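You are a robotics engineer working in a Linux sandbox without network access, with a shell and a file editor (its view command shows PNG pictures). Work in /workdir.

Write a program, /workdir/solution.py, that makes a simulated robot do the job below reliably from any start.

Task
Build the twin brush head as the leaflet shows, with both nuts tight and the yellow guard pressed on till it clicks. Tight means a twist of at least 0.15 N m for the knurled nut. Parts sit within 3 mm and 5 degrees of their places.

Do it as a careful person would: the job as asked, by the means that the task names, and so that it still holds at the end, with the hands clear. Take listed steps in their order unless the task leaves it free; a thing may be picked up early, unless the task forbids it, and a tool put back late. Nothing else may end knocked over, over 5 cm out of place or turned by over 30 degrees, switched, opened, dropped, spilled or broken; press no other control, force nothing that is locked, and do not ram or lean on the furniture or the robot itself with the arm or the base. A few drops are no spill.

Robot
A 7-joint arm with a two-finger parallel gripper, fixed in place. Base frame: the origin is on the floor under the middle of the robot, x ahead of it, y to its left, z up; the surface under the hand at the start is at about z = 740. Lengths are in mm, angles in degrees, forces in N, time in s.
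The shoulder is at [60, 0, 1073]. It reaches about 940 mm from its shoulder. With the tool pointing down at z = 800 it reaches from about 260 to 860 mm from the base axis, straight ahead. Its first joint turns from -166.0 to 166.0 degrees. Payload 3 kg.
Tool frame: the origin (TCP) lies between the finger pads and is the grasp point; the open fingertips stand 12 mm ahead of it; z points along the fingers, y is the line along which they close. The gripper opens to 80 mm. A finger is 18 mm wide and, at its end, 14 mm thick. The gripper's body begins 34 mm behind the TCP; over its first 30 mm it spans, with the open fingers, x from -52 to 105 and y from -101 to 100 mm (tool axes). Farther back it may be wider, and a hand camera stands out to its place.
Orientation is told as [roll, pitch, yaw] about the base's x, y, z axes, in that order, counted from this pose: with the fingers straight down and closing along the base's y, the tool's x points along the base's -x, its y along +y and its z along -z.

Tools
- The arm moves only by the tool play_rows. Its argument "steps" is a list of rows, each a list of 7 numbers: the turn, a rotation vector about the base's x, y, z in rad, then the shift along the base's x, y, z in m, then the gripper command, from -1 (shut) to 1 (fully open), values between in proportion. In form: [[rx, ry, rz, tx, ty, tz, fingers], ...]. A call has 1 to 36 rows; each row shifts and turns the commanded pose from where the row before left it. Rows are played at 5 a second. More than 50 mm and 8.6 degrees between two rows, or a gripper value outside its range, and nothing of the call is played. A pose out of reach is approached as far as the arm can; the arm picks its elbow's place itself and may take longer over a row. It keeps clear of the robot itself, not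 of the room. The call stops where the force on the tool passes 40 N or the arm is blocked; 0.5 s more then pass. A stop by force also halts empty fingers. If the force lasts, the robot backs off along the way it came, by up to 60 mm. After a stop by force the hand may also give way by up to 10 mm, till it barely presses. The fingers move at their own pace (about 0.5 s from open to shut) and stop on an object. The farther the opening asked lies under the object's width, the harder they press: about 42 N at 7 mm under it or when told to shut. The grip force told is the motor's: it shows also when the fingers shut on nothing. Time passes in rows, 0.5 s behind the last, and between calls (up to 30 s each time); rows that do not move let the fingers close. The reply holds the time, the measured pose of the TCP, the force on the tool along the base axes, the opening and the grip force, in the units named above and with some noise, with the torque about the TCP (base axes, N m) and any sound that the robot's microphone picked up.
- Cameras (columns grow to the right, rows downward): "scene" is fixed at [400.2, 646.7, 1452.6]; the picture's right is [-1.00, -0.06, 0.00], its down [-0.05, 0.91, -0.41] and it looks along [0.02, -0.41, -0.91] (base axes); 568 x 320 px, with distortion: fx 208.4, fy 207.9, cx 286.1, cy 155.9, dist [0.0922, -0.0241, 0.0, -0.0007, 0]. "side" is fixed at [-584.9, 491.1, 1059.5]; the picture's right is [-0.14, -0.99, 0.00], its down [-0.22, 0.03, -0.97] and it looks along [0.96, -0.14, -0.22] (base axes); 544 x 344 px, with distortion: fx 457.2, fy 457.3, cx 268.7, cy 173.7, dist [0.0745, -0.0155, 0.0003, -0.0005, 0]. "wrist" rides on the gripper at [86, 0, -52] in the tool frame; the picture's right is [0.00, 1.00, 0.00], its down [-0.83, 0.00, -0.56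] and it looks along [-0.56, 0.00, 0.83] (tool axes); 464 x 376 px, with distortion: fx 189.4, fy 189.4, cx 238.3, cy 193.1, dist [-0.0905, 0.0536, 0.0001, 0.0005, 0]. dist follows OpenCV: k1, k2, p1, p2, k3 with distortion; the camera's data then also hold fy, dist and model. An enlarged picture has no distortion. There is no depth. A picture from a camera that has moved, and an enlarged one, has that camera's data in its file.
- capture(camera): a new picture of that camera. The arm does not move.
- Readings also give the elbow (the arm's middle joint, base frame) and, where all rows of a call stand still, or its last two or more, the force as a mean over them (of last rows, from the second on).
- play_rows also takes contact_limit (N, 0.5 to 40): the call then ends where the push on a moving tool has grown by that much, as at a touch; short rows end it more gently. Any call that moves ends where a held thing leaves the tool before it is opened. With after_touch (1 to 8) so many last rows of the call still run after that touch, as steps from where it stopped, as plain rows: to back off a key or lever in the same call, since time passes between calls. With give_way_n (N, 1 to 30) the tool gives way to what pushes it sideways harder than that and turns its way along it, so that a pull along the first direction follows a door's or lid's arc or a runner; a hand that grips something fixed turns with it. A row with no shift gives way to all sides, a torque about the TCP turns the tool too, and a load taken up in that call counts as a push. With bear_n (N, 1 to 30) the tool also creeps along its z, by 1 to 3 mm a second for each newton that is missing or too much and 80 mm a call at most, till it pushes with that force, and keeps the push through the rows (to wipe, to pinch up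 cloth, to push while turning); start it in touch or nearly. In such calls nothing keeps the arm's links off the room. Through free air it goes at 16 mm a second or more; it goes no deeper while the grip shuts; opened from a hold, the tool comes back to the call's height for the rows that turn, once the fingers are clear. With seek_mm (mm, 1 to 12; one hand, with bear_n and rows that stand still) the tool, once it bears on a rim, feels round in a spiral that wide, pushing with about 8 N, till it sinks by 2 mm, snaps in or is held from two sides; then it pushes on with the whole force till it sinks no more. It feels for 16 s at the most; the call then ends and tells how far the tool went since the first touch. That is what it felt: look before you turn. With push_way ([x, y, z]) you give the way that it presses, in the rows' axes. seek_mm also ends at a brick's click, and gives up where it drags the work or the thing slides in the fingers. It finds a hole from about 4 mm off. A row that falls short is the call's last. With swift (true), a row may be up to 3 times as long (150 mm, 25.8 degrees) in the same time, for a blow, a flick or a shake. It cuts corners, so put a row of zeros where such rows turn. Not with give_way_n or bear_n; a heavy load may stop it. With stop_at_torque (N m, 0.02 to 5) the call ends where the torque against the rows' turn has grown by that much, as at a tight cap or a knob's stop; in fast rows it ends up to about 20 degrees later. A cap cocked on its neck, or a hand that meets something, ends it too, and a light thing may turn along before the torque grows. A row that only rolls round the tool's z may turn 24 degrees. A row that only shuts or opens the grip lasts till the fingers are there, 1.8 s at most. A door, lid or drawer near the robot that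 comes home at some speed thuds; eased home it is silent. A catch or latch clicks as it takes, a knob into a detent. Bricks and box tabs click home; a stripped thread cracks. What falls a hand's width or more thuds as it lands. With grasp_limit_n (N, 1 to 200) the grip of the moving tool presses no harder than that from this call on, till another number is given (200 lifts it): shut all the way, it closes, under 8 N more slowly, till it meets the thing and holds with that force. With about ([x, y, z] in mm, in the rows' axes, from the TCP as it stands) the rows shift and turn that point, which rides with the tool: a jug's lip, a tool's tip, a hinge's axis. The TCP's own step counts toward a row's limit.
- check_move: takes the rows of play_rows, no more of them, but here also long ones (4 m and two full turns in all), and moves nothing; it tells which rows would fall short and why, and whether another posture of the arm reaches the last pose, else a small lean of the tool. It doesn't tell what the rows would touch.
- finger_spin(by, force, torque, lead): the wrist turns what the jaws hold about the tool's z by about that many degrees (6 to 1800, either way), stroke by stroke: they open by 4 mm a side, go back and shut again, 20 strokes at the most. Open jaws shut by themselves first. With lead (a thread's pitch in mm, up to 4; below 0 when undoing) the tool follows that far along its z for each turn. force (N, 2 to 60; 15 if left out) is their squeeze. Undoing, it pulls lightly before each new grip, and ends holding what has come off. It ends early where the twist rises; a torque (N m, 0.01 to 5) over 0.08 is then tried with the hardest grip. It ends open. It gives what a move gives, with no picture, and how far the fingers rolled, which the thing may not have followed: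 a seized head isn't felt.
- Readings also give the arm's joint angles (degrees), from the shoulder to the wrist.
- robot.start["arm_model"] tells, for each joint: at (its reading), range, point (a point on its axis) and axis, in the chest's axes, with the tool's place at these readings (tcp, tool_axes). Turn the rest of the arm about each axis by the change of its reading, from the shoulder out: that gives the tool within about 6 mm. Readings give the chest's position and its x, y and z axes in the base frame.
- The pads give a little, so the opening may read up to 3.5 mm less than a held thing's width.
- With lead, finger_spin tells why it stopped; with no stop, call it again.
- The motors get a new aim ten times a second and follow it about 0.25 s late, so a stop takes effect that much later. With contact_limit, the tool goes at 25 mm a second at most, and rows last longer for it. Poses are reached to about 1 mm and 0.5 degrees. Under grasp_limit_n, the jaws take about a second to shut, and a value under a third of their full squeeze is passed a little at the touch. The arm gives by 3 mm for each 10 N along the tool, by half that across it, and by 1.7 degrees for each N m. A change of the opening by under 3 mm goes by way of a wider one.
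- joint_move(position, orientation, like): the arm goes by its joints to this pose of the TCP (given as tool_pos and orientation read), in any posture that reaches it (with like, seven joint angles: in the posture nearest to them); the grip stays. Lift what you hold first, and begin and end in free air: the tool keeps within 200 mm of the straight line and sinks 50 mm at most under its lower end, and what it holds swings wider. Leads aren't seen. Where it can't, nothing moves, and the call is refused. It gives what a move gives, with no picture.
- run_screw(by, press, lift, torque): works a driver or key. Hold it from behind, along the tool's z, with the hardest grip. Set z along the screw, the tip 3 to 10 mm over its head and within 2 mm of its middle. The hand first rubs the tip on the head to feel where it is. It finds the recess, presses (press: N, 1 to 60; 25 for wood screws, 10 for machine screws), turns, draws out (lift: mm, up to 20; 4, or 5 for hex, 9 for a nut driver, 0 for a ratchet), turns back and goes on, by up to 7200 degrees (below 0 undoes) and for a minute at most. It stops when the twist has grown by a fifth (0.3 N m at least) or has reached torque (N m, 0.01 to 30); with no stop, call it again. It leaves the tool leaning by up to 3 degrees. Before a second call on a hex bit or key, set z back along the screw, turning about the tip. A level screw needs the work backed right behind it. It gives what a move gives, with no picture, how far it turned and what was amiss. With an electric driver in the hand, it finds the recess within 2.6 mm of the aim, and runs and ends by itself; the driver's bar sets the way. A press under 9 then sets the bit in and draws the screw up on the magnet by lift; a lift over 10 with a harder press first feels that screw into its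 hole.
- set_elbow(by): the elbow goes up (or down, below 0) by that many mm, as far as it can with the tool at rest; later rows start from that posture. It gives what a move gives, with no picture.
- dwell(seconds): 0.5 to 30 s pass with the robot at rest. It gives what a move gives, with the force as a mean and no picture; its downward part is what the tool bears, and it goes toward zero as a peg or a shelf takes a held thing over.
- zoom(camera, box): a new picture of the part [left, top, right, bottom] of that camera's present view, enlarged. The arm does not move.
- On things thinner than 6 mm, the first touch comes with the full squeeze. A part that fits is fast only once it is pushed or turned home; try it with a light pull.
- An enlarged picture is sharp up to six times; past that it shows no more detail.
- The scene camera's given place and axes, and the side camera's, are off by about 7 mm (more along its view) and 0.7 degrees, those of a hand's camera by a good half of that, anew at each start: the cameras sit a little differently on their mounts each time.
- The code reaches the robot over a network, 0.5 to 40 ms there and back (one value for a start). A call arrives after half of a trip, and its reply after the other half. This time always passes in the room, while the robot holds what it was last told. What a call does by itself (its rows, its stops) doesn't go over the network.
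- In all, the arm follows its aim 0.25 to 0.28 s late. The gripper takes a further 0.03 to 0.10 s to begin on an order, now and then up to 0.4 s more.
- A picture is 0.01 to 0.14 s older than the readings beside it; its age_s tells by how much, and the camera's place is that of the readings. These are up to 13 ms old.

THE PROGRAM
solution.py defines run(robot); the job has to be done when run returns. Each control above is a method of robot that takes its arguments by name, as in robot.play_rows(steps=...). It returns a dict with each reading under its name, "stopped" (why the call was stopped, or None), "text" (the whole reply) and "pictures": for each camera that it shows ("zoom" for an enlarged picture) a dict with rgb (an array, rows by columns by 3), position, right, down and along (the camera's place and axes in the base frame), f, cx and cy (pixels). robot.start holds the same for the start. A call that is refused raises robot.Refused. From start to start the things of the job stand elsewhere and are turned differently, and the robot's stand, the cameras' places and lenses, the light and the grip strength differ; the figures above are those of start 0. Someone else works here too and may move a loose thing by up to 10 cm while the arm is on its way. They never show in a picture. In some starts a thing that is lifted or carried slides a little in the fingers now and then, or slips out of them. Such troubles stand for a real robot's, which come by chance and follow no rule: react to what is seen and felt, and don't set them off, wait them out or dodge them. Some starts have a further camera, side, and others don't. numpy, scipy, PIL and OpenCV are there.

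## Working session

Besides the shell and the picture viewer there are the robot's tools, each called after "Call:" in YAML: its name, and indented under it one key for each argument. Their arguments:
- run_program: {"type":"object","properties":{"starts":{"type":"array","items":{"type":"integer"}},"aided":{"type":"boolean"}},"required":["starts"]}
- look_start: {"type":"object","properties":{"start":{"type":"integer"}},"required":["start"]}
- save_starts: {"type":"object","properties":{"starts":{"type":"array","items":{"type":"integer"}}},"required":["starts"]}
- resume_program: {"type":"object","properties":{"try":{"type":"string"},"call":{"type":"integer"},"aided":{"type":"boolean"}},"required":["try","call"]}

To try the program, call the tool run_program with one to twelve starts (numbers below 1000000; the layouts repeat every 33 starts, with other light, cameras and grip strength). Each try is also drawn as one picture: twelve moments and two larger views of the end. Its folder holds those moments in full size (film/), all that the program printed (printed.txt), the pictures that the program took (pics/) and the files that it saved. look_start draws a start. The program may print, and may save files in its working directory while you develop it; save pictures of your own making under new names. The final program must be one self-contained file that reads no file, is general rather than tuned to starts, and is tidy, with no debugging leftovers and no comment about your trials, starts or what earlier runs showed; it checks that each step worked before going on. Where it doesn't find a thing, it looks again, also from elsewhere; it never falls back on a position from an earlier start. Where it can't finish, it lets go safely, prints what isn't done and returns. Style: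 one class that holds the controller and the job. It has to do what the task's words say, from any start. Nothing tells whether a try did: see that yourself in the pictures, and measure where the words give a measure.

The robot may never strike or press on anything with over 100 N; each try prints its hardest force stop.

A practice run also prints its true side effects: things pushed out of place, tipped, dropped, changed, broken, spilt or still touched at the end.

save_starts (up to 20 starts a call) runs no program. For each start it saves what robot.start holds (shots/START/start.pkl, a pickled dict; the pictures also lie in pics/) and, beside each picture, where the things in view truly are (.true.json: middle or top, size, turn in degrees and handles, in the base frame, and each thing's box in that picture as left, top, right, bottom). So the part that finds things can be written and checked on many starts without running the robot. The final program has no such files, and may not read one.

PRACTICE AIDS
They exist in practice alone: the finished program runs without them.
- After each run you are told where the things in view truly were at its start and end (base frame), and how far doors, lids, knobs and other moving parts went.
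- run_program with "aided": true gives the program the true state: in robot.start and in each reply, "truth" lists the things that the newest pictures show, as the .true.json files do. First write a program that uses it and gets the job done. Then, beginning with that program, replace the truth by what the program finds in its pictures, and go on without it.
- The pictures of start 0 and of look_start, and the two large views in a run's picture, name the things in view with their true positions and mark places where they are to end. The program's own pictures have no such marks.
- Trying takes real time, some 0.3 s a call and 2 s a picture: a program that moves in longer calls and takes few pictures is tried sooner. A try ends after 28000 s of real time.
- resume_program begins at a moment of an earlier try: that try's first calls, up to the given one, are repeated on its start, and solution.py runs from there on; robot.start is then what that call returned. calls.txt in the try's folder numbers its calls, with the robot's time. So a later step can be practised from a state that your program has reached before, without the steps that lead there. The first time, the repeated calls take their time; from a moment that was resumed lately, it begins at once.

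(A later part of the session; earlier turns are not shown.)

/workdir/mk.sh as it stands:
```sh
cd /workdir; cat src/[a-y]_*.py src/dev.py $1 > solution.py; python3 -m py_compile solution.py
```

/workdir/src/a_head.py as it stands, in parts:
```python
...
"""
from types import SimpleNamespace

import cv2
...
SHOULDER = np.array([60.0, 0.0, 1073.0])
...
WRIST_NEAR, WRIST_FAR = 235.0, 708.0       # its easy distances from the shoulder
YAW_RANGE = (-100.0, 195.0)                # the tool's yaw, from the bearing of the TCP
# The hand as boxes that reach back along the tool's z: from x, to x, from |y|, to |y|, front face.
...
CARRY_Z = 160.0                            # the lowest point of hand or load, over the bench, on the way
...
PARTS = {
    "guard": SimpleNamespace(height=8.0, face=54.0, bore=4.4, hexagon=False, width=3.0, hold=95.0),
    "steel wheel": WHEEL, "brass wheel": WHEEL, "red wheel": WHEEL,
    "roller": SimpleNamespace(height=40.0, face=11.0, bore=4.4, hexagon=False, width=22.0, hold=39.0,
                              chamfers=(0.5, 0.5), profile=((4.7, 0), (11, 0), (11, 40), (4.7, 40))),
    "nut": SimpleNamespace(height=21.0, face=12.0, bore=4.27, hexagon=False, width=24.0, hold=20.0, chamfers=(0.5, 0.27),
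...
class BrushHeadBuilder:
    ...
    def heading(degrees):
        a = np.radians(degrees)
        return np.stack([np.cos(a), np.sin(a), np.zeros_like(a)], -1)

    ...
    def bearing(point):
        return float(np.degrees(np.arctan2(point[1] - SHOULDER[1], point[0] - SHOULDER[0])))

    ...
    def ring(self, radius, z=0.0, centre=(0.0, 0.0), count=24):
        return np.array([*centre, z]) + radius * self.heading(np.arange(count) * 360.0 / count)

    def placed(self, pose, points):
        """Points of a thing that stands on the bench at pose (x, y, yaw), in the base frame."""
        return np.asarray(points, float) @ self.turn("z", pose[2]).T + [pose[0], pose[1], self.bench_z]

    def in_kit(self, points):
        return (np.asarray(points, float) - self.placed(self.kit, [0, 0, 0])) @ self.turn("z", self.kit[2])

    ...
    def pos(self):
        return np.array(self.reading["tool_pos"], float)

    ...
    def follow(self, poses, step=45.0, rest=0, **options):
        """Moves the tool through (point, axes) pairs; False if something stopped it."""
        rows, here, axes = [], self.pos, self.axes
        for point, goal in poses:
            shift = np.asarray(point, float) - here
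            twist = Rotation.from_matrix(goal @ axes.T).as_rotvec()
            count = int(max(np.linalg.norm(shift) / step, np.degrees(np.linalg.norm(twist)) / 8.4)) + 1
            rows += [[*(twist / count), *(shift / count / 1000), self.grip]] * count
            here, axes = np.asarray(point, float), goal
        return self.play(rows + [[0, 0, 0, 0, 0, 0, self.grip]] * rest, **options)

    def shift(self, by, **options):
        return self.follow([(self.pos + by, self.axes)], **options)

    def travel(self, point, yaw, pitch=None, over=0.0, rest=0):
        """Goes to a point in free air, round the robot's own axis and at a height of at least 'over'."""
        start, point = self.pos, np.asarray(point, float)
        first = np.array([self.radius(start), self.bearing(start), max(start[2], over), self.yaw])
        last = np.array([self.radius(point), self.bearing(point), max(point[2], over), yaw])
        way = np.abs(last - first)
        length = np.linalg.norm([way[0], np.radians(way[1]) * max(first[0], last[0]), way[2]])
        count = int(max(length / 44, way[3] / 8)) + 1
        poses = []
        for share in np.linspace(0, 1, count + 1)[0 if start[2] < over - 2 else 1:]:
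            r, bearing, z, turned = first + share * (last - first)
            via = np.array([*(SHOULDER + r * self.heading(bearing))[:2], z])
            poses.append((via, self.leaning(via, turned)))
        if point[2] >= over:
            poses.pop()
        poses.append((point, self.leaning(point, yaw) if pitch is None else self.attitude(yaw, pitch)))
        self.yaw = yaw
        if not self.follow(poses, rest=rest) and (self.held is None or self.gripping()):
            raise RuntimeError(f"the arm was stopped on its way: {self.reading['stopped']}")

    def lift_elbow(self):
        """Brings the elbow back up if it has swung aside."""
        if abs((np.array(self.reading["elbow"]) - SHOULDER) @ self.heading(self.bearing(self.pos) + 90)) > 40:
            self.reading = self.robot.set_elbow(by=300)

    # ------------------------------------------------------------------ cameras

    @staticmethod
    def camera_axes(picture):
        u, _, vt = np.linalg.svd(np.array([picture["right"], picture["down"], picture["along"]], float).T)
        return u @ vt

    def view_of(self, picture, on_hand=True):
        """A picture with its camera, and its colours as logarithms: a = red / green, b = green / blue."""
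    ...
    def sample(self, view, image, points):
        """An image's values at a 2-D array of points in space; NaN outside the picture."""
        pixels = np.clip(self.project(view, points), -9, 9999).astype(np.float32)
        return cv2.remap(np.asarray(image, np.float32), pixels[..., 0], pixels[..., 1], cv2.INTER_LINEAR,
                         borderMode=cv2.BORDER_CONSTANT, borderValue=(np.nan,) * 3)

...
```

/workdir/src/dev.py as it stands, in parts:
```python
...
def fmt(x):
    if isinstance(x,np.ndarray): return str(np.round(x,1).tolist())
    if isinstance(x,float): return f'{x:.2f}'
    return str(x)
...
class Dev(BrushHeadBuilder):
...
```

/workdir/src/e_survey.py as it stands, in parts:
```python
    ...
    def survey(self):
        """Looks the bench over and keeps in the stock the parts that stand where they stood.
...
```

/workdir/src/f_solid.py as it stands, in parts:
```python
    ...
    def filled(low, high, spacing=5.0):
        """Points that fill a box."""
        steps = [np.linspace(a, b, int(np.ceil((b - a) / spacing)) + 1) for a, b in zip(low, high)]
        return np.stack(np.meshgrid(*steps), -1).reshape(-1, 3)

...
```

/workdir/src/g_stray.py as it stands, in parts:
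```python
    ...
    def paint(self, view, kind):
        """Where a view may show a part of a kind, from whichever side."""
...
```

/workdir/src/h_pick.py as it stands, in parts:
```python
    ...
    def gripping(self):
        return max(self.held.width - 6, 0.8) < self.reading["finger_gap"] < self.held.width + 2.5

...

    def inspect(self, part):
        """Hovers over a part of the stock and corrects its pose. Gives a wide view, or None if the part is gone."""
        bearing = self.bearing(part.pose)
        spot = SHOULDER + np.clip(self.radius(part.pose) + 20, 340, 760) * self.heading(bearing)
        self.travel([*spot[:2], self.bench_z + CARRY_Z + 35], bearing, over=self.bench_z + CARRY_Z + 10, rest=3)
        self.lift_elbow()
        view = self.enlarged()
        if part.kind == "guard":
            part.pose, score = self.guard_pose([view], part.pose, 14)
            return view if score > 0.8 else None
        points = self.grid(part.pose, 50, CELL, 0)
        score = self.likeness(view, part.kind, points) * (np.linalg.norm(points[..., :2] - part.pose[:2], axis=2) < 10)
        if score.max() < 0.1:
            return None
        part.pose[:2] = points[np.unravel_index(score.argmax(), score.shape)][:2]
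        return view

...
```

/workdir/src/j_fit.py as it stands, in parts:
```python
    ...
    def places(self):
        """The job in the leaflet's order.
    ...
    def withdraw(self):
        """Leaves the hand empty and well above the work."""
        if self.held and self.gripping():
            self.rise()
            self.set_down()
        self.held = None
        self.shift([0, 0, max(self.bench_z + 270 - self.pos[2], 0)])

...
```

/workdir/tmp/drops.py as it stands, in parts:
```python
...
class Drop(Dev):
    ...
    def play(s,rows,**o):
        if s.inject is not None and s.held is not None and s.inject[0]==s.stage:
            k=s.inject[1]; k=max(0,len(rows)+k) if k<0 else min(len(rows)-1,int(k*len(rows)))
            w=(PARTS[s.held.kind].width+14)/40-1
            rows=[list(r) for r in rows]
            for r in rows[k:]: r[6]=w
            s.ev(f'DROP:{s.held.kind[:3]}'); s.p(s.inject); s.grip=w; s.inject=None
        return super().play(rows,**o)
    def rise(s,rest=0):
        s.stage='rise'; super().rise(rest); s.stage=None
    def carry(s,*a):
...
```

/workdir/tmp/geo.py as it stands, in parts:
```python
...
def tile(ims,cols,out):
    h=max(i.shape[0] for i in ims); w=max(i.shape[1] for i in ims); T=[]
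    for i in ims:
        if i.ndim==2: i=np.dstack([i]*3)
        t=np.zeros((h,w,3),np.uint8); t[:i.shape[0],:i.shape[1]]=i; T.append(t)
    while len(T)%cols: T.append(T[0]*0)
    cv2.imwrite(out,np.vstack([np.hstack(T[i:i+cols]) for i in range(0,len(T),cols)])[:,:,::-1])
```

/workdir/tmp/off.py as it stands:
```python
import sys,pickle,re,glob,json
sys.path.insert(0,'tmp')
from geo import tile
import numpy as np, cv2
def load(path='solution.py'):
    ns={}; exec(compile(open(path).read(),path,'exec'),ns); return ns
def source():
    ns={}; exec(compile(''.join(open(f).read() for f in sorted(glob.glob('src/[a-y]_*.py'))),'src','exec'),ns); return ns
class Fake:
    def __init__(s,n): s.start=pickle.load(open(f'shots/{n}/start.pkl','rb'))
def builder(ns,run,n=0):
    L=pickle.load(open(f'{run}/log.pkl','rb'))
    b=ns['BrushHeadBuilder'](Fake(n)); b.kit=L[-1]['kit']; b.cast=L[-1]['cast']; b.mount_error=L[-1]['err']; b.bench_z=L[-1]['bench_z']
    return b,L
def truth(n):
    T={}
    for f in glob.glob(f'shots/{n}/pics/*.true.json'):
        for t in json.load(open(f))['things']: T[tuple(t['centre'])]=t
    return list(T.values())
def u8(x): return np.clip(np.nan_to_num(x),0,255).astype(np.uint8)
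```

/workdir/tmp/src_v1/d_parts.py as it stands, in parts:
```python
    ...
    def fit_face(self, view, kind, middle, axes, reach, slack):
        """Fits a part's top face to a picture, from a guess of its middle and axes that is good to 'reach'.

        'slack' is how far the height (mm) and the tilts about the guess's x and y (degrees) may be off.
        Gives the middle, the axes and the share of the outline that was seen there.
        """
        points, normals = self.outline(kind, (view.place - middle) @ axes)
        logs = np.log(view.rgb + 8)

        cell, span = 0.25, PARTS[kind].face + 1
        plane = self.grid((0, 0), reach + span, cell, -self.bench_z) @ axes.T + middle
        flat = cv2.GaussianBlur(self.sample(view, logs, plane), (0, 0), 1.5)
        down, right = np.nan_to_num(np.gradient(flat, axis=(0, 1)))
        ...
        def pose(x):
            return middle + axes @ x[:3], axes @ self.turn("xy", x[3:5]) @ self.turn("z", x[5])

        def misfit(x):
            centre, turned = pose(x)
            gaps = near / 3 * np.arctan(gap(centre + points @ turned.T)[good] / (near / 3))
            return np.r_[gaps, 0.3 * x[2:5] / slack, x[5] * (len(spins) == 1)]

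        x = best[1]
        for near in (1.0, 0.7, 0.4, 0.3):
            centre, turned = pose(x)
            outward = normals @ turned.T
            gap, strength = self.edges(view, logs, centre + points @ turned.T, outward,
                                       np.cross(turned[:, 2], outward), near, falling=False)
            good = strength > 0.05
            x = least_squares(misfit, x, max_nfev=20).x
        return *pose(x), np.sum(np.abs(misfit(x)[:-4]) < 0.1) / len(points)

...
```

```bash
cd /workdir && sed -n 1,32p runs/018_start7/dev.txt | cut -c1-230 | grep -v "^##"; echo; sed -n 3,42p runs/018_start2/dev.txt | cut -c1-230| grep -v "^##"
```

```text
cal [508.7, -346.5, 225.1] 740.04 [-1.3, 1.8, 3.7, 0.4, -0.1, 0.2] 0.77
survey#8 gu1.00 st1.00 st0.99 br0.94 br0.60 re0.93 re0.87 ro0.98 ro0.92 nu1.00 nu1.00 co1.00 co0.99 co0.99 co0.94 co0.94 co0.91 missing [] spots ['[0.0, 0.0]'] 1
== the steel wheel of layer 1 on the left
grasp steel wheel [581.4, -119.9, 0.0] r 535 turn 45 along 0.0 t 85.4
  fit#24 steel wheel bench q0.91 d [-0.4, -1.0, -0.1] rot [0.0, 0.1, 16.2] gap 72.9
  fit#25 steel wheel hand q1.00 d [0.5, 0.2, -0.4] rot [0.0, -0.0, 15.6] gap 56.9
  release t 105.0 kit [-23.2, -0.2, 109.2] o [-0.1, 0.4, 29.4] F [0.2, -0.2, -0.6] gap 56.9 42.0 
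   foot 92.94 elbow J3 15.7
  fit#26 steel wheel seat q0.56 d [-0.3, -0.1, -0.0] rot [-0.0, -0.0, -0.5] gap 65.0
== the collar of layer 1 on the right
grasp collar [629.4, -411.9, 0.0] r 703 turn 155 along 0.0 t 110.8
  fit#28 collar bench q0.99 d [-0.5, 0.8, -0.1] rot [0.0, 0.1, 22.5] gap 39.5
   stop t 121.5 kit [-37.7, 133.0, 23.0] o [-0.6, 1.8, 118.9] F [0.1, 1.5, -0.3] gap 39.5 0.1 STOP r 9: F changed by as much as was asked; th
  GRASP FAILED t 122.8 kit [-38.0, 132.4, 175.1] o [-0.5, 1.4, 118.9] F [0.2, -0.2, -0.7] gap 39.5 0.1 
survey#29 gu1.00 nu1.00 st1.00 co0.99 nu0.99 co0.99 co0.97 ro0.97 co0.95 br0.95 ro0.94 re0.92 co0.91 re0.85 br0.60 missing ['collar'] spots ['[-37.4, 130.2]', '[0.0, 0.0]', '[427.2, 181.8]'] 3
examine#44 [-37.4, 130.2] r 701 ['col1.17'] cpu 4.1 -> ('collar', '[-37.9, 131.8, 7.2]', 'up', [-0.01, -0.02, 1.0])
  plan_rescue collar ('[-37.9, 131.8, 14.2]', 'dir', [0.0, -0.0, -1.0], 'line', [0.98, -0.18, 0.0], 24.0)
   stop t 212.6 kit [-38.3, 132.4, 21.5] o [-0.1, 0.9, 124.7] F [-0.7, 0.1, 0.9] gap 34.4 0.1 STOP r 7: F changed by as much as was asked; th
  RESCUE FAILED t 214.9 kit [-38.5, 131.6, 183.7] o [0.0, -0.6, 124.6] F [0.4, 0.1, -0.8] gap 34.4 0.1 
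examine#48 [0.0, 0.0] r 567 ['col0.88'] cpu 4.0 -> ('collar', '[-38.2, 131.7, 6.5]', 'up', [-0.01, 0.0, 1.0])
  plan_rescue collar ('[-38.3, 131.6, 13.5]', 'dir', [0.01, 0.0, -1.0], 'line', [0.92, 0.4, 0.01], 24.0)
  plan_set_down ('[-259.7, 16.0]', 'r', 666, 'z', '14.27', 'turn', 0, 'pitch', 1) gap 22.4
   stop t 267.4 kit [-259.6, 16.3, 13.5] o [0.1, 0.5, -14.9] F [-0.2, -0.5, 0.0] gap 22.4 41.7 STOP r 7: F changed by as much as was asked; th
  release t 267.4 kit [-259.6, 16.3, 13.5] o [0.1, 0.5, -14.9] F [-0.2, -0.5, 0.0] gap 22.4 41.7 STOP r 7: F changed by as much as was asked; th
   foot -0.79 elbow J3 -10.9

== the steel wheel of layer 1 on the left
grasp steel wheel [447.8, 594.2, 0.0] r 710 turn 145 along 0.0 t 86.4
  fit#24 steel wheel bench q1.00 d [0.7, -0.7, -0.2] rot [0.1, 0.1, 25.9] gap 73.1
('carry', -1)
  release t 103.5 kit [-24.7, -1.1, 174.9] o [-0.2, -0.1, 109.1] F [-0.8, -0.2, 0.7] gap 70.7 0.0 
   foot 160.33 elbow J3 19.4
  fit#25 steel wheel seat q0.23 d [3.2, -2.4, -0.0] rot [-0.0, -0.0, 1.1] gap 64.7
  fit#26 steel wheel seat q0.26 d [3.8, 3.4, -0.0] rot [0.0, 0.0, 7.4] gap 64.7
survey#27 gu0.97 co1.00 co0.99 st0.99 nu0.98 co0.98 co0.98 ro0.98 co0.96 co0.96 re0.90 ro0.90 nu0.88 br0.87 re0.77 br0.71 missing ['steel wheel'] spots ['[10.4, 155.5]', '[0.0, 0.0]'] 2
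examine#42 [10.4, 155.5] r 733 ['ste0.94'] cpu 2.8 -> ('steel wheel', '[8.7, 156.3, 7.3]', 'up', [0.03, -0.03, 1.0])
grasp steel wheel [463.1, 614.2, -20.8] r 735 turn 145 along 0.0 t 186.6
  fit#47 steel wheel bench q0.99 d [0.4, 0.4, -0.2] rot [-0.0, 0.2, -13.9] gap 73.0
   stop t 196.0 kit [8.6, 157.0, 46.5] o [-0.3, 1.0, -158.3] F [-2.2, -1.5, 2.9] gap 73.0 0.0 STOP r 3: F changed by as much as was asked; th
  GRASP FAILED t 197.3 kit [8.6, 157.0, 173.2] o [-0.1, -0.3, -158.3] F [-0.3, 0.4, -0.5] gap 73.0 0.1 
survey#48 gu0.99 co1.00 st1.00 co0.99 nu0.99 co0.98 co0.98 ro0.97 co0.96 co0.95 re0.89 ro0.87 br0.84 nu0.83 re0.76 br0.71 missing ['steel wheel'] spots ['[9.0, 154.1]', '[0.0, 0.0]'] 2
examine#63 [9.0, 154.1] r 732 ['ste0.96'] cpu 2.7 -> ('steel wheel', '[8.5, 156.4, 6.9]', 'up', [-0.01, 0.02, 1.0])
  plan_rescue steel wheel ('[8.5, 156.4, 13.9]', 'dir', [0.0, 0.0, -1.0], 'line', [0.95, 0.32, 0.0], 57.0)
   stop t 286.4 kit [9.8, 156.6, 31.2] o [0.0, 0.8, -116.4] F [-0.5, -0.7, -0.1] gap 66.6 0.0 STOP r 34: F changed by as much as was asked; t
  RESCUE FAILED t 288.5 kit [7.4, 155.4, 185.0] o [-0.2, 0.1, -116.3] F [0.6, 0.5, 0.4] gap 66.6 0.1 
examine#67 [0.0, 0.0] r 585 ['ste0.75'] cpu 2.8 -> ('steel wheel', '[9.0, 155.7, 7.2]', 'up', [-0.0, 0.04, 1.0])
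  plan_rescue steel wheel ('[9.0, 155.7, 14.2]', 'dir', [-0.0, -0.0, -1.0], 'line', [1.0, 0.07, -0.0], 57.0)
   stop t 322.5 kit [8.3, 156.0, 22.5] o [0.3, 0.2, -131.3] F [0.3, 0.2, -0.5] gap 66.9 0.1 STOP r 5: F changed by as much as was asked; th
  RESCUE FAILED t 324.9 kit [9.2, 154.4, 186.8] o [-0.2, -0.7, -130.7] F [0.1, -0.2, -0.2] gap 66.9 0.2 
grasp steel wheel [73.8, 516.2, 0.0] r 516 turn 45 along 0.0 t 329.6
  fit#72 steel wheel bench q1.00 d [0.9, -0.2, -0.2] rot [0.0, 0.1, 6.9] gap 72.7
  fit#73 steel wheel hand q1.00 d [0.6, 0.1, 0.1] rot [-0.8, 0.0, 7.3] gap 57.0
  release t 351.6 kit [-24.8, -0.2, 108.5] o [0.7, 0.1, 128.0] F [-2.3, 1.6, 0.7] gap 57.0 37.0 
   foot 93.22 elbow J3 -18.0
  fit#74 steel wheel seat q0.53 d [-0.4, 0.1, -0.0] rot [-0.0, -0.0, -0.1] gap 65.0
== the collar of layer 1 on the right
grasp collar [299.8, 352.2, 0.0] r 426 turn 0 along 0.0 t 357.7
```

```bash
cd /workdir && cat > tmp/lm.py <<'E'
import sys,time; sys.path.insert(0,'tmp')
from off import *
ns=source(); OUT=[]
for run in sys.argv[1:]:
    b,L=builder(ns,run)
    V=[b.view_of(l['pic']) for l in L if l['tag']=='survey'][:15]
    it=iter(V); b.look_down_on=lambda t: next(it)
    b.survey()
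    X,Y=np.meshgrid(np.arange(-520,620,1.6),np.arange(420,-330,-1.6)); P=b.placed(b.kit,np.stack([X,Y,0*X+3],-1))
    S=np.ma.masked_invalid([b.sample(v,v.rgb,P) for v in V]); im=u8(np.ma.median(S,0).filled(0)).copy()
    px=lambda p:(int((p[0]+520)/1.6),int((420-p[1])/1.6))
    for p in b.in_kit(b.litter):
        if p[2]>60: cv2.circle(im,px(p),1,(255,0,0),-1)
        elif p[2]<20: im[px(p)[1]%im.shape[0],px(p)[0]%im.shape[1]]=(0,0,255)
    cv2.line(im,px((-500,200)),px((600,200)),(0,255,0),1)
    OUT.append(im)
tile(OUT,2 if len(OUT)>1 else 1,'tmp/v.png')
E
python3 tmp/lm.py runs/018_start7 runs/018_start2 runs/018_start3 runs/018_start10
```

```text
(no output)
```

View /workdir/tmp/v.png

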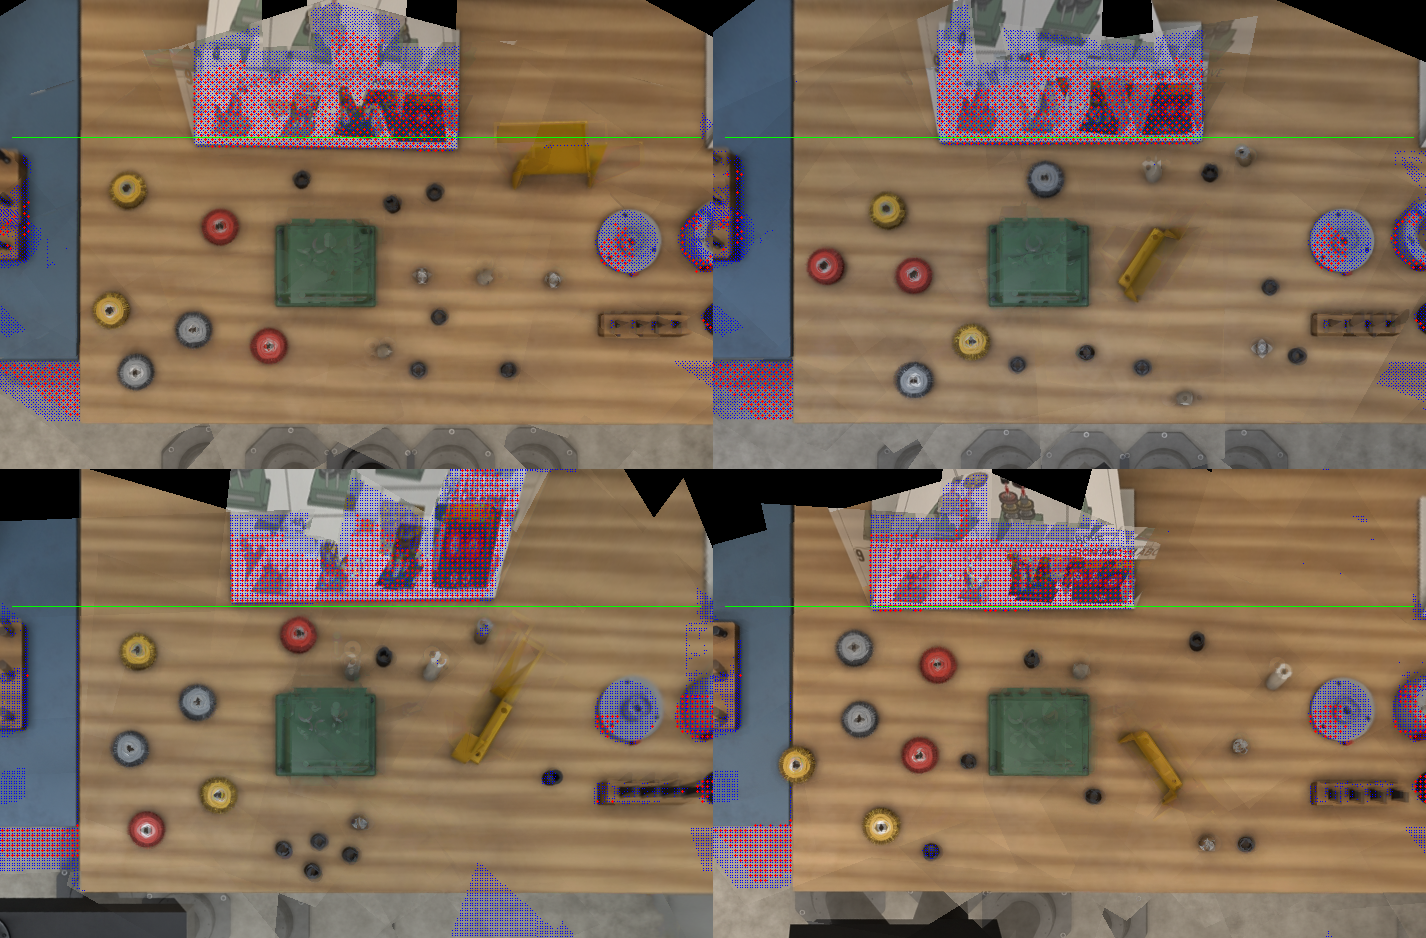

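```bash
cd /workdir && python3 - <<'E'
s=open('src/a_head.py').read()
a=s.index("    def lift_elbow(self):"); b=s.index("    # ------------------------------------------------------------------ cameras")
s=s[:a]+'''    def square_up(self):
        """Brings the arm back into the plane through the tool, if its elbow has swung aside."""
        _, lift, swing, elbow, _, bend, roll = self.reading["joint angles"]
        if abs(swing) > SWING_LIMIT:
            like = [self.bearing(self.pos), float(lift * np.cos(np.radians(swing))), 0, elbow, 0, bend, roll]
            self.reading = self.robot.joint_move(position=self.pos.tolist(), orientation=list(self.reading["orientation"]), like=like)

'''+s[b:]
s=s.replace("YAW_RANGE = (","SWING_LIMIT = 35.0                         # of the third joint\nYAW_RANGE = (")
open('src/a_head.py','w').write(s)
for f in ('h_pick','i_rescue'):
    s=open(f'src/{f}.py').read(); open(f'src/{f}.py','w').write(s.replace('lift_elbow','square_up'))
E
cat > tmp/x8.py <<'E'
def run(robot):
    b=Dev(robot); out=[]
    for r,be,z,turn in ((450,35,255,0),(450,-35,255,0),(700,20,215,150),(484,-35,175,0),(760,30,195,0),(330,-30,195,-80),(600,30,175,190),(780,-10,195,0),(420,50,195,45),(580,0,175,90)):
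        b.travel([*(SHOULDER+r*b.heading(be))[:2],b.bench_z+z+20],be+turn,rest=2)
        q0=b.reading['joint angles']; t=b.reading['time']; p=b.pos
        try: b.square_up()
        except robot.Refused as e: print('refused',e)
        print(r,be,np.round(q0).astype(int).tolist(),np.round(b.reading['joint angles']).astype(int).tolist(),round(b.reading['time']-t,1),fmt(b.pos-p),b.reading['stopped'])
        out.append((q0,b.reading['joint angles']))
    pickle.dump((out,robot.start['arm_model']),open('q.pkl','wb'))
E
sh mk.sh tmp/x8.py
```

```text
(no output)
```

Call:
run_program:
  starts: [11]

```text
start 11: the program ran to its end; ended at 59 s after 14 calls; force stops 0; side effects: none; picture: runs/019_start11/film.png
truly, at the start (base frame, mm): steel wire wheel middle [766.0, 404.0, 747.0], turned -20.0 degrees; spacer collar middle [664.0, 340.0, 747.0], turned -108.0 degrees; steel wire wheel middle [509.0, 296.0, 747.0], turned -105.0 degrees; spacer collar middle [443.0, -170.0, 747.0], turned 12.0 degrees; brass wire wheel middle [615.0, 423.0, 747.0], turned -164.0 degrees; spacer collar middle [616.0, -129.0, 747.0], turned -156.0 degrees; brass wire wheel middle [787.0, 253.0, 747.0], turned 58.0 degrees; spacer collar middle [634.0, -187.0, 747.0], turned -65.0 degrees; red nylon wheel middle [616.0, 506.0, 747.0], turned -96.0 degrees; spacer collar middle [609.0, 283.0, 747.0], turned -29.0 degrees; red nylon wheel middle [488.0, 398.0, 747.0], turned -138.0 degrees; spacer collar middle [657.0, 29.0, 747.0], turned 116.0 degrees; guide roller middle [819.0, 125.0, 760.0], turned -5.0 degrees; guide roller middle [459.0, -58.0, 760.0], turned 37.0 degrees; knurled nut middle [553.0, -127.0, 750.0], turned -11.0 degrees; knurled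 nut middle [538.0, 65.0, 750.0], turned 156.0 degrees
truly, at the end (base frame, mm): steel wire wheel middle [766.0, 404.0, 747.0], turned -20.0 degrees; spacer collar middle [664.0, 340.0, 747.0], turned -108.0 degrees; steel wire wheel middle [509.0, 296.0, 747.0], turned -105.0 degrees; spacer collar middle [443.0, -170.0, 747.0], turned 12.0 degrees; brass wire wheel middle [615.0, 423.0, 747.0], turned -164.0 degrees; spacer collar middle [616.0, -129.0, 747.0], turned -156.0 degrees; brass wire wheel middle [787.0, 253.0, 747.0], turned 58.0 degrees; spacer collar middle [634.0, -187.0, 747.0], turned -65.0 degrees; red nylon wheel middle [616.0, 506.0, 747.0], turned -96.0 degrees; spacer collar middle [609.0, 283.0, 747.0], turned -29.0 degrees; red nylon wheel middle [488.0, 398.0, 747.0], turned -138.0 degrees; spacer collar middle [657.0, 29.0, 747.0], turned 116.0 degrees; guide roller middle [819.0, 125.0, 760.0], turned -5.0 degrees; guide roller middle [459.0, -58.0, 760.0], turned 37.0 degrees; knurled nut middle [553.0, -127.0, 750.0], turned -11.0 degrees; knurled nut middle [538.0, 65.0, 750.0], turned 156.0 degrees
450 35 [81, -18, -45, 141, -16, 53, 12] [38, -13, -3, 142, -1, 51, 1] 1.9 [0.0, -0.1, 0.2] None
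450 -35 [1, -16, -35, 141, -12, 53, 9] [-29, -13, -6, 141, -2, 52, 1] 1.6 [0.5, -0.2, 0.1] None
700 20 [0, 34, 25, 88, -15, 62, -141] [0, 34, 25, 88, -15, 62, -141] 0.0 [0.0, 0.0, 0.0] None
484 -35 [-20, 2, -14, 139, 1, 39, 0] [-20, 2, -14, 139, 1, 39, 0] 0.0 [0.0, 0.0, 0.0] None
760 30 [22, 47, 12, 65, -9, 69, 4] [22, 47, 12, 65, -9, 69, 4] 0.0 [0.0, 0.0, 0.0] None
330 -30 [-19, -29, -13, 166, -10, 43, 87] [-19, -29, -13, 166, -10, 43, 87] 0.0 [0.0, 0.0, 0.0] None
600 30 [27, 19, 3, 115, -1, 46, -189] [27, 19, 3, 115, -1, 46, -189] 0.0 [0.0, 0.0, 0.0] None
780 -10 [8, 57, -36, 55, 30, 76, -11] [-6, 52, -7, 56, 6, 72, -2] 1.6 [-0.3, -0.3, -0.3] None
420 50 [28, -12, 23, 151, 7, 41, -50] [28, -12, 23, 151, 7, 41, -50] 0.0 [0.0, 0.0, 0.0] None
580 0 [0, 15, 0, 120, 0, 45, -90] [0, 15, 0, 120, 0, 45, -90] 0.0 [0.0, 0.0, 0.0] None
```

```bash
cd /workdir && cat > tmp/fk.py <<'E'
import pickle,numpy as np,sys
from scipy.spatial.transform import Rotation as R
def fk(M,q):
    P=[np.array(p,float) for p in M['point']]+[np.array(M['tcp'],float)]; A=[np.array(a,float) for a in M['axis']]+[np.array([0,0,-1.])]
    for k in range(7):
        T=R.from_rotvec(np.radians(q[k]-M['at'][k])*A[k]).as_matrix()
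        for m in range(k+1,8): P[m]=P[k]+T@(P[m]-P[k]); A[m]=T@A[m]
    return P[7],A[7]
if __name__=='__main__':
    out,M=pickle.load(open('runs/019_start11/q.pkl','rb'))
    out+=[([77,8,-104,140,11,43,77],[-27,-2,0,140,0,42,76]),([68,43,-26,67,17,87,-8],[52,40,0,68,0,85,0]),([7,44,-49,77,30,87,-16],[-26,35,0,78,0,83,0]),([26,23,-66,114,21,72,-16],[-35,10,0,115,0,70,0]),([153,-45,-122,125,-59,45,-11],[33,15,0,125,0,35,-45])]
    for a,b in out:
        a,b=np.array(a,float),np.array(b,float); P=np.array([fk(M,a+s*(b-a))[0] for s in np.linspace(0,1,11)])
        d=P-np.linspace(P[0],P[-1],11); print(a[2],np.abs(d[:,:2]).max().round(),d[:,2].min().round(),d[:,2].max().round())
E
python3 tmp/fk.py
```

```text
-45.2 1.0 0.0 10.0
-35.3 0.0 0.0 5.0
24.9 0.0 0.0 0.0
-14.3 0.0 0.0 0.0
11.8 0.0 0.0 0.0
-12.8 0.0 0.0 0.0
2.8 0.0 0.0 0.0
-35.5 4.0 -11.0 0.0
22.9 0.0 0.0 0.0
0.2 0.0 0.0 0.0
-104.0 8.0 -31.0 0.0
-26.0 2.0 -8.0 0.0
-49.0 10.0 -29.0 0.0
-66.0 8.0 -34.0 0.0
-122.0 64.0 0.0 267.0
```

```bash
cd /workdir && python3 - <<'E'
s=open('src/a_head.py').read()
a=s.index("    def square_up(self):"); b=s.index("    # ------------------------------------------------------------------ cameras")
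s=s[:a]+'''    def square_up(self, rest):
        """Brings the elbow back into the plane through the tool; the tool dips as it does, so it goes up first."""
        point, axes = self.pos, self.axes
        self.rise(50)
        _, lift, swing, elbow, _, bend, roll = self.reading["joint angles"]
        like = [self.bearing(point), float(lift * np.cos(np.radians(swing))), 0, elbow, 0, bend, roll]
        with suppress(self.robot.Refused):
            self.reading = self.robot.joint_move(position=self.pos.tolist(), orientation=list(self.reading["orientation"]), like=like)
        self.follow([(point, axes)], step=25, rest=rest)

'''+s[b:]
s=s.replace("from types import SimpleNamespace\n","import re\nfrom contextlib import suppress\nfrom types import SimpleNamespace\n")
s=s.replace('''        if not self.follow(poses, rest=rest) and (self.held is None or self.gripping()):
            raise RuntimeError(f"the arm was stopped on its way: {self.reading['stopped']}")
''','''        self.follow(poses, rest=rest)
        if self.held and not self.gripping():
            return
        if self.reading["stopped"]:
            raise RuntimeError(f"the arm was stopped on its way: {self.reading['stopped']}")
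        if abs(self.reading["joint angles"][2]) > SWING_LIMIT:
            self.square_up(rest)
''')
s=s.replace('''        """Moves the tool through (point, axes) pairs; False if something stopped it."""''','''        """Moves the tool through (point, axes) pairs; False if it was stopped or fell short."""''')
s=s.replace("        return self.play(rows + [[0, 0, 0, 0, 0, 0, self.grip]] * rest, **options)","        return self.play(rows + [[0, 0, 0, 0, 0, 0, self.grip]] * rest, **options) and np.linalg.norm(self.pos - here) < 8")
s=s.replace("SWING_LIMIT = 35.0","SWING_LIMIT = 40.0")
s=s.replace('''    def travel(self''','''    def rise(self, extra=0.0, rest=0):
        """Goes straight up until hand and load are above the housing."""
        height = self.bench_z + CARRY_Z + (self.held.depth if self.held else 15) + extra - self.pos[2]
        if height > 0:
            self.shift([0, 0, height], rest=rest)

    def travel(self''')
open('src/a_head.py','w').write(s)
s=open('src/h_pick.py').read()
a=s.index("    def rise("); b=s.index("    def inspect(")
s=s[:a]+s[b:]
s=s.replace("        self.square_up()\n","")
open('src/h_pick.py','w').write(s)
s=open('src/i_rescue.py').read(); open('src/i_rescue.py','w').write(s.replace("        self.square_up()\n",""))
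s=open('src/j_fit.py').read()
s=s.replace("        self.shift([0, 0, max(self.bench_z + 270 - self.pos[2], 0)])","        self.rise(100)")
open('src/j_fit.py','w').write(s)
E
sed -i 's/def rise(s,rest=0):/def rise(s,extra=0,rest=0):/; s/super().rise(rest); s.stage=None/super().rise(extra,rest); s.stage=None/' tmp/drops.py
grep -A8 "DROP:red" runs/018_start8/dev.txt | cut -c1-200; grep -h "tighten t" runs/018_start*/dev.txt | sed 's/.*gap//' | cut -c1-12 | xargs; grep -h " seat " runs/018_start*/dev.txt | awk '{print $2,$(NF-12),$(NF-11)}' | sed 's/wheel//; s/seat//' | grep -o "^[a-z]* \|q[0-9.]*" | paste - - | sort | awk '{a[$1]=a[$1]" "substr($2,4)} END{for(k in a) print k,a[k]}'
```

```text
## DROP:red
('carry', 0.01642798552983644)
## heard:thud
  release t 661.7 kit [25.3, 0.9, 175.1] o [-0.3, -0.2, 150.4] F [0.0, -0.3, -0.2] gap 71.0 0.0 
   foot 159.90 elbow J3 -7.4
  fit#114 red wheel seat q0.55 d [1.3, 0.1, -0.0] rot [-0.0, -0.0, 0.4] gap 65.0
== the left nut
grasp nut [506.0, 309.0, 0.0] r 543 turn 45 along 0.0 t 669.1
  fit#116 nut bench q0.90 d [0.0, -1.0, 0.1] rot [-0.0, -0.1, -0.0] gap 39.9
23.3 40.3 S 23.3 39.8 S 22.8 41.1 23.2 40.5 S 22.8 36.8 S 23.2 28.2 S 23.3 41.8 S 22.9 41.9 S 23.1 23.0 S
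guard  el
nut   ler ler
red  lar lar   el el
steel  ss ss ss ss ss lar lar el el el el el
roller  rd rd ler
collar  ss ss lar lar lar lar lar lar lar lar lar lar lar lar lar lar lar lar lar lar   el el el
brass  ss ss lar lar     
```

```bash
cd /workdir && python3 - <<'E'
s=open('src/d_parts.py').read()
s=s.replace("Gives the middle, the axes and the share of the outline that was seen there.","Gives the middle, the axes and which points of the outline were seen there.")
s=s.replace("        return *pose(x), np.sum(np.abs(misfit(x)[:-4]) < 0.1) / len(points)","        good[good] = np.abs(misfit(x)[:-4]) < 0.1\n        return *pose(x), good")
open('src/d_parts.py','w').write(s)
E
cat > tmp/se.py <<'E'
import sys,time; sys.path.insert(0,'tmp')
from off import *
ns=source(); PARTS=ns['PARTS']; R={}
for run in sorted(glob.glob('runs/018*')+glob.glob('runs/016*')):
    b,L=builder(ns,run); P=b.places()
    for i,l in enumerate(L):
        if 'fit' in l and l['fit'][3]==3 and not l['held'] and l['got'][2]>.4:
            kind,middle,axes,reach,slack=l['fit']; c=b.in_kit(middle)
            k=int(np.argmin([np.linalg.norm(c-[*p.xy,p.seat+PARTS[p.kind].height]) for p in P])); v=b.view_of(l['pic'])
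            for present,j in ((1,k),(0,k+2)):
                if j>13 and not present: continue
                p=P[j]; m=b.placed(b.kit,[*p.xy,p.seat+PARTS[p.kind].height])
                g=b.fit_face(v,p.kind,m,axes,reach,slack)
                col=np.nan
                if 'wheel' in p.kind: col=np.nanmean(b.sample(v,b.paint(v,p.kind),np.stack([m+b.ring(r,-1) for r in (15,19,23)])))
                R.setdefault((p.kind.split()[-1],present),[]).append((g[2][:48].mean(),g[2][48:].mean(),np.linalg.norm(g[0]-m),col,j,int(run.split('start')[1])))
np.set_printoptions(precision=2,suppress=True,linewidth=200)
for k in sorted(R):
    a=np.array(R[k]); print(k,len(a),'rim',np.percentile(a[:,0],[0,5,50,95,100]),'bore',np.percentile(a[:,1],[0,50,100]),'d',np.percentile(a[:,2],[0,50,100]))
    o=np.argsort(a[:,0]) if k[1] else np.argsort(-a[:,0]*(a[:,2]<1.5)); print('    ',a[o[:3]].tolist().__class__(np.round(a[o[:3]],2).tolist()))
E
python3 tmp/se.py
```

```text
('collar', 0) 66 rim [0.08 0.12 0.2  0.31 0.35] bore [0.06 0.31 0.6 ] d [0.09 2.43 4.52]
     [[0.27, 0.23, 0.7, nan, 6.0, 9.0], [0.25, 0.38, 1.36, nan, 9.0, 12.0], [0.25, 0.31, 1.33, nan, 5.0, 9.0]]
('collar', 1) 78 rim [0.4  0.67 0.75 0.86 0.9 ] bore [0.27 0.57 0.85] d [0.05 0.32 4.83]
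     [[0.4, 0.44, 4.83, nan, 1.0, 3.0], [0.62, 0.48, 0.65, nan, 1.0, 6.0], [0.65, 0.46, 0.39, nan, 5.0, 10.0]]
('guard', 1) 9 rim [0.29 0.3  0.4  0.53 0.54] bore [0.75 0.9  0.98] d [0.32 0.59 0.81]
     [[0.29, 0.94, 0.74, nan, 16.0, 12.0], [0.31, 0.9, 0.81, nan, 16.0, 9.0], [0.33, 0.94, 0.66, nan, 16.0, 8.0]]
('nut', 0) 24 rim [0.04 0.07 0.24 0.37 0.42] bore [0.  0.3 0.5] d [1.32 2.76 4.52]
     [[0.27, 0.48, 1.32, nan, 13.0, 1.0], [0.12, 0.0, 2.37, nan, 12.0, 1.0], [0.17, 0.04, 4.52, nan, 12.0, 12.0]]
('nut', 1) 6 rim [0.48 0.5  0.64 0.66 0.67] bore [0.9 1.  1. ] d [0.59 0.89 1.4 ]
     [[0.48, 1.0, 0.8, nan, 13.0, 7.0], [0.56, 0.9, 1.4, nan, 13.0, 1.0], [0.62, 0.98, 0.93, nan, 12.0, 10.0]]
('roller', 1) 18 rim [0.62 0.68 0.88 0.92 0.94] bore [0.94 1.   1.  ] d [0.22 0.53 0.88]
     [[0.62, 0.96, 0.22, nan, 14.0, 1.0], [0.69, 1.0, 0.24, nan, 14.0, 1.0], [0.73, 1.0, 0.76, nan, 15.0, 1.0]]
('wheel', 0) 66 rim [0.17 0.19 0.31 0.44 0.54] bore [0.1  0.31 0.67] d [0.1  2.83 4.26]
     [[0.44, 0.42, 0.58, 0.26, 11.0, 2.0], [0.38, 0.58, 1.4, 0.26, 11.0, 6.0], [0.35, 0.27, 1.39, 0.0, 4.0, 6.0]]
('wheel', 1) 78 rim [0.44 0.52 0.79 0.9  0.94] bore [0.31 0.58 0.9 ] d [0.07 0.41 1.31]
     [[0.44, 0.67, 1.31, 0.32, 11.0, 8.0], [0.46, 0.62, 0.54, 0.97, 3.0, 10.0], [0.46, 0.58, 0.27, 0.97, 3.0, 1.0]]
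```

```bash
cd /workdir && grep -v "^##" runs/018_start3/dev.txt | sed -n '2,20p' | cut -c1-220; grep -B2 -A6 "rescue:nut" runs/018_start3/dev.txt | cut -c1-220;  grep -A12 "DROP:col" runs/018_start3/dev.txt | grep -v "^##"| cut -c1-220
```

```text
survey#8 gu1.00 st0.99 st0.99 br0.90 br0.84 re0.92 re0.73 ro0.99 ro0.97 nu1.00 co1.00 co0.99 co0.97 co0.95 co0.95 missing ['nut', 'collar'] spots ['[358.0, -75.2]', '[248.2, 150.9]', '[0.0, 0.0]'] 3
examine#23 [358.0, -75.2] r 807 ['nut0.70', 'col1.16'] cpu 5.7 -> ('collar', '[359.4, -73.6, 7.8]', 'up', [-0.01, -0.03, 1.0])
  plan_rescue collar ('[358.8, -74.1, 14.8]', 'dir', [0.08, 0.07, -0.99], 'line', [0.52, -0.85, -0.02], 24.0)
  plan_set_down ('[139.9, -183.1]', 'r', 565, 'z', '14.17', 'turn', 0, 'pitch', 5) gap 22.5
   stop t 128.3 kit [141.5, -181.9, 15.0] o [0.3, 4.5, 34.6] F [-0.2, 0.0, 0.6] gap 22.5 28.0 STOP r 8: F changed by as much as was asked; th
  release t 128.3 kit [141.5, -181.9, 15.0] o [0.3, 4.5, 34.6] F [-0.2, 0.0, 0.6] gap 22.5 28.0 STOP r 8: F changed by as much as was asked; th
   foot 1.21 elbow J3 25.4
  rescued t 131.3 kit [141.8, -183.2, 175.9] o [0.3, 4.5, 34.6] F [0.3, 1.0, 0.8] gap 31.4 0.1 
examine#26 [139.9, -183.1] r 565 ['nut0.69', 'col1.17'] cpu 10.1 -> ('collar', '[139.9, -182.6, 8.0]', 'up', [0.03, -0.02, 1.0])
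examine#30 [248.2, 150.9] r 871 ['nut0.75'] cpu 4.5 -> ('nut', '[248.1, 156.6, 14.4]', 'up', [-0.05, 0.52, -0.85])
  plan_rescue nut None
  plan_rescue guard ('[255.1, 3.3, 91.4]', 'dir', [0.0, 0.0, -1.0], 'line', [0.86, -0.52, 0.0], 3.0)
  plan_set_down ('[220.0, -39.1]', 'r', 717, 'z', '91.00', 'turn', -90, 'pitch', 0) gap 3.0
  release t 207.2 kit [218.9, -39.0, 90.6] o [-0.1, 0.0, -49.5] F [0.2, -0.4, 0.0] gap 3.0 28.0 
   foot -0.14 elbow J3 -28.9
  rescued t 209.8 kit [217.7, -39.7, 174.9] o [-0.1, 0.0, -49.4] F [0.4, -0.3, -0.8] gap 7.8 0.2 
examine#33 [220.0, -39.1] r 717 ['gua0.91', 'nut0.00'] cpu 11.1 -> ('guard', '[219.7, -40.0, 46.3]', 'up', [0.01, -0.0, 1.0])
  plan_rescue nut None
examine#37 [0.0, 0.0] r 600 ['nut0.55'] cpu 6.9 -> None
## ex:nut
  plan_rescue nut ('[246.8, 150.0, 26.9]', 'dir', [0.26, 0.4, -0.88], 'line', [-0.31, -0.83, -0.47], 24.0)
## rescue:nut
  RESCUE FAILED t 1150.8 kit [199.8, 78.2, 184.2] o [-27.8, 5.6, 157.0] F [0.2, -0.5, -0.5] gap 33.9 0.0 
examine#196 [0.0, 0.0] r 600 ['nut0.53', 'col0.59'] cpu 9.3 -> None
## ex:-
## survey
survey#200 gu1.00 nu0.99 ro0.97 ro0.96 re0.89 missing ['nut', 'collar'] spots ['[253.9, -4.0]', '[256.2, 176.9]', '[0.0, 0.0]', '[-526.5, 80.6]', '[-534.0, 29.7]', '[-531.9, 109.4]'] 6
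examine#215 [253.9, -4.0] r 765 ['nut0.00', 'col0.00'] cpu 1.1 -> None
('carry', -1)
  release t 470.4 kit [25.5, 2.2, 174.8] o [0.0, 0.2, 156.2] F [-0.6, 0.3, 0.3] gap 37.7 0.1 
   foot 159.44 elbow J3 0.2
  fit#78 collar seat q0.42 d [4.1, -2.5, 0.0] rot [-0.0, 0.0, 0.1] gap 31.7
  fit#79 collar seat q0.24 d [3.5, 3.5, 0.0] rot [0.0, 0.0, 22.4] gap 31.7
survey#80 gu1.00 co1.00 st0.99 co0.99 co0.99 co0.99 nu0.98 ro0.98 ro0.97 co0.95 re0.91 br0.91 br0.72 re0.62 missing ['nut', 'collar'] spots ['[248.2, 150.9]', '[0.0, 0.0]', '[-527.9, 79.0]', '[-527.9, 107.4]'] 4
examine#95 [248.2, 150.9] r 871 ['nut0.76', 'col0.44'] cpu 5.9 -> ('nut', '[248.2, 156.6, 14.2]', 'up', [-0.01, 0.52, -0.85])
  plan_rescue nut None
```

```bash
cd /workdir && for n in 2 5 8; do echo "-- $n"; grep -A200 "setdown:nut" runs/018_start$n/dev.txt | grep -E "^examine|plan_rescue|plan_set" | head -14 | cut -c1-190; done
```

```text
-- 2
  plan_set_down ('[-220.2, -35.3]', 'r', 649, 'z', '15.10', 'turn', 0, 'pitch', 1) gap 23.2
examine#198 [-220.2, -35.3] r 649 ['nut0.78'] cpu 5.6 -> ('nut', '[-218.2, -32.8, 13.8]', 'up', [0.29, 0.29, -0.91])
  plan_rescue nut ('[-217.9, -32.6, 15.7]', 'dir', [-0.15, -0.15, -0.98], 'line', [0.7, -0.71, 0.0], 24.0)
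  plan_set_down ('[-242.8, -80.5]', 'r', 627, 'z', '16.24', 'turn', -30, 'pitch', 48) gap 23.1
examine#202 [-242.8, -80.5] r 627 ['nut0.80'] cpu 7.2 -> ('nut', '[-240.5, -72.2, 12.3]', 'up', [-0.15, 0.99, -0.02])
  plan_rescue nut ('[-241.8, -62.9, 18.6]', 'dir', [0.05, -0.4, -0.91], 'line', [0.99, 0.15, -0.01], 24.0)
  plan_set_down ('[-231.5, -24.0]', 'r', 665, 'z', '24.00', 'turn', -60, 'pitch', 52) gap 23.0
examine#206 [-231.5, -24.0] r 665 ['nut0.78'] cpu 5.6 -> ('nut', '[-228.6, -18.1, 13.4]', 'up', [0.34, 0.26, -0.9])
  plan_rescue nut ('[-228.2, -17.8, 15.4]', 'dir', [-0.16, -0.13, -0.98], 'line', [0.61, -0.79, 0.0], 24.0)
  plan_set_down ('[-231.5, -1.3]', 'r', 683, 'z', '16.24', 'turn', -60, 'pitch', 48) gap 22.9
examine#210 [-231.5, -1.3] r 683 ['nut0.81'] cpu 5.3 -> ('nut', '[-229.1, 7.6, 12.2]', 'up', [0.46, 0.88, 0.09])
  plan_rescue nut ('[-226.0, 13.7, 14.8]', 'dir', [-0.1, -0.18, -0.98], 'line', [0.89, -0.46, -0.0], 24.0)
  plan_set_down ('[-197.6, -103.2]', 'r', 581, 'z', '21.51', 'turn', 0, 'pitch', 50) gap 22.6
examine#214 [-197.6, -103.2] r 581 ['nut0.79'] cpu 4.9 -> ('nut', '[-202.2, -94.2, 13.5]', 'up', [0.26, 0.31, -0.91])
-- 5
  plan_set_down ('[-220.0, -38.9]', 'r', 607, 'z', '20.71', 'turn', 0, 'pitch', 7) gap 23.6
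examine#207 [-220.0, -38.9] r 607 ['nut0.79'] cpu 5.8 -> ('nut', '[-217.4, -37.0, 14.0]', 'up', [0.28, 0.25, -0.93])
  plan_rescue nut ('[-217.1, -36.7, 16.0]', 'dir', [-0.15, -0.15, -0.98], 'line', [0.68, -0.73, 0.01], 24.0)
  plan_set_down ('[-220.0, -38.9]', 'r', 607, 'z', '16.24', 'turn', 0, 'pitch', 48) gap 23.4
examine#211 [-220.0, -38.9] r 607 ['nut0.88'] cpu 5.9 -> ('nut', '[-223.3, -33.1, 12.8]', 'up', [-0.58, 0.81, 0.03])
  plan_rescue nut ('[-227.4, -27.5, 15.0]', 'dir', [0.12, -0.17, -0.98], 'line', [0.81, 0.58, -0.01], 24.0)
  plan_set_down ('[-236.0, -38.9]', 'r', 616, 'z', '21.76', 'turn', -30, 'pitch', 50) gap 23.0
examine#215 [-236.0, -38.9] r 616 ['nut0.79'] cpu 5.8 -> ('nut', '[-235.7, -30.2, 14.2]', 'up', [0.32, 0.28, -0.91])
  plan_rescue nut ('[-235.4, -29.9, 16.1]', 'dir', [-0.15, -0.15, -0.98], 'line', [0.67, -0.74, 0.01], 24.0)
  plan_set_down ('[-236.0, -54.9]', 'r', 603, 'z', '16.24', 'turn', 0, 'pitch', 48) gap 23.4
examine#219 [-236.0, -54.9] r 603 ['nut0.88'] cpu 6.5 -> ('nut', '[-235.0, -45.3, 12.5]', 'up', [-0.56, 0.83, 0.03])
  plan_rescue nut ('[-240.2, -37.6, 19.1]', 'dir', [0.22, -0.34, -0.91], 'line', [0.83, 0.56, -0.01], 24.0)
  plan_set_down ('[-252.0, -54.9]', 'r', 612, 'z', '23.59', 'turn', -30, 'pitch', 52) gap 22.9
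examine#223 [-252.0, -54.9] r 612 ['nut0.79'] cpu 5.8 -> ('nut', '[-251.1, -50.1, 13.4]', 'up', [0.26, 0.3, -0.92])
-- 8
  plan_set_down ('[-141.2, -182.2]', 'r', 554, 'z', '14.94', 'turn', 0, 'pitch', 6) gap 23.2
examine#154 [-141.2, -182.2] r 554 ['nut0.77'] cpu 5.9 -> ('nut', '[-138.2, -181.8, 13.8]', 'up', [0.28, 0.3, -0.91])
  plan_rescue nut ('[-137.9, -181.5, 15.7]', 'dir', [-0.14, -0.15, -0.98], 'line', [0.73, -0.68, -0.0], 24.0)
  plan_set_down ('[-209.1, -182.1]', 'r', 599, 'z', '16.24', 'turn', 0, 'pitch', 48) gap 23.1
examine#158 [-209.1, -182.1] r 599 ['nut0.85'] cpu 5.3 -> ('nut', '[-214.3, -175.2, 13.2]', 'up', [-0.7, 0.72, 0.04])
  plan_rescue nut ('[-214.5, -174.9, 15.1]', 'dir', [0.14, -0.16, -0.98], 'line', [0.72, 0.7, -0.01], 24.0)
  plan_set_down ('[-209.1, -182.1]', 'r', 599, 'z', '16.32', 'turn', 0, 'pitch', 48) gap 23.2
examine#162 [-209.1, -182.1] r 599 ['nut0.76'] cpu 7.0 -> ('nut', '[-214.9, -174.3, 19.0]', 'up', [0.28, -0.21, -0.94])
  plan_rescue nut ('[-214.4, -174.7, 20.9]', 'dir', [-0.25, 0.17, -0.95], 'line', [-0.59, -0.81, 0.01], 24.0)
  plan_set_down ('[-163.8, -182.2]', 'r', 569, 'z', '16.24', 'turn', 0, 'pitch', 48) gap 23.0
examine#166 [-163.8, -182.2] r 569 ['nut0.86'] cpu 6.0 -> ('nut', '[-163.4, -182.8, 12.3]', 'up', [-0.67, 0.74, 0.04])
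  plan_rescue nut ('[-169.7, -175.9, 19.0]', 'dir', [0.27, -0.31, -0.91], 'line', [0.74, 0.67, -0.01], 24.0)
  plan_set_down ('[-152.5, -170.9]', 'r', 570, 'z', '23.70', 'turn', 30, 'pitch', 52) gap 22.9
examine#170 [-152.5, -170.9] r 570 ['nut0.77'] cpu 5.5 -> ('nut', '[-155.9, -170.1, 12.0]', 'up', [0.05, 0.05, 1.0])
```

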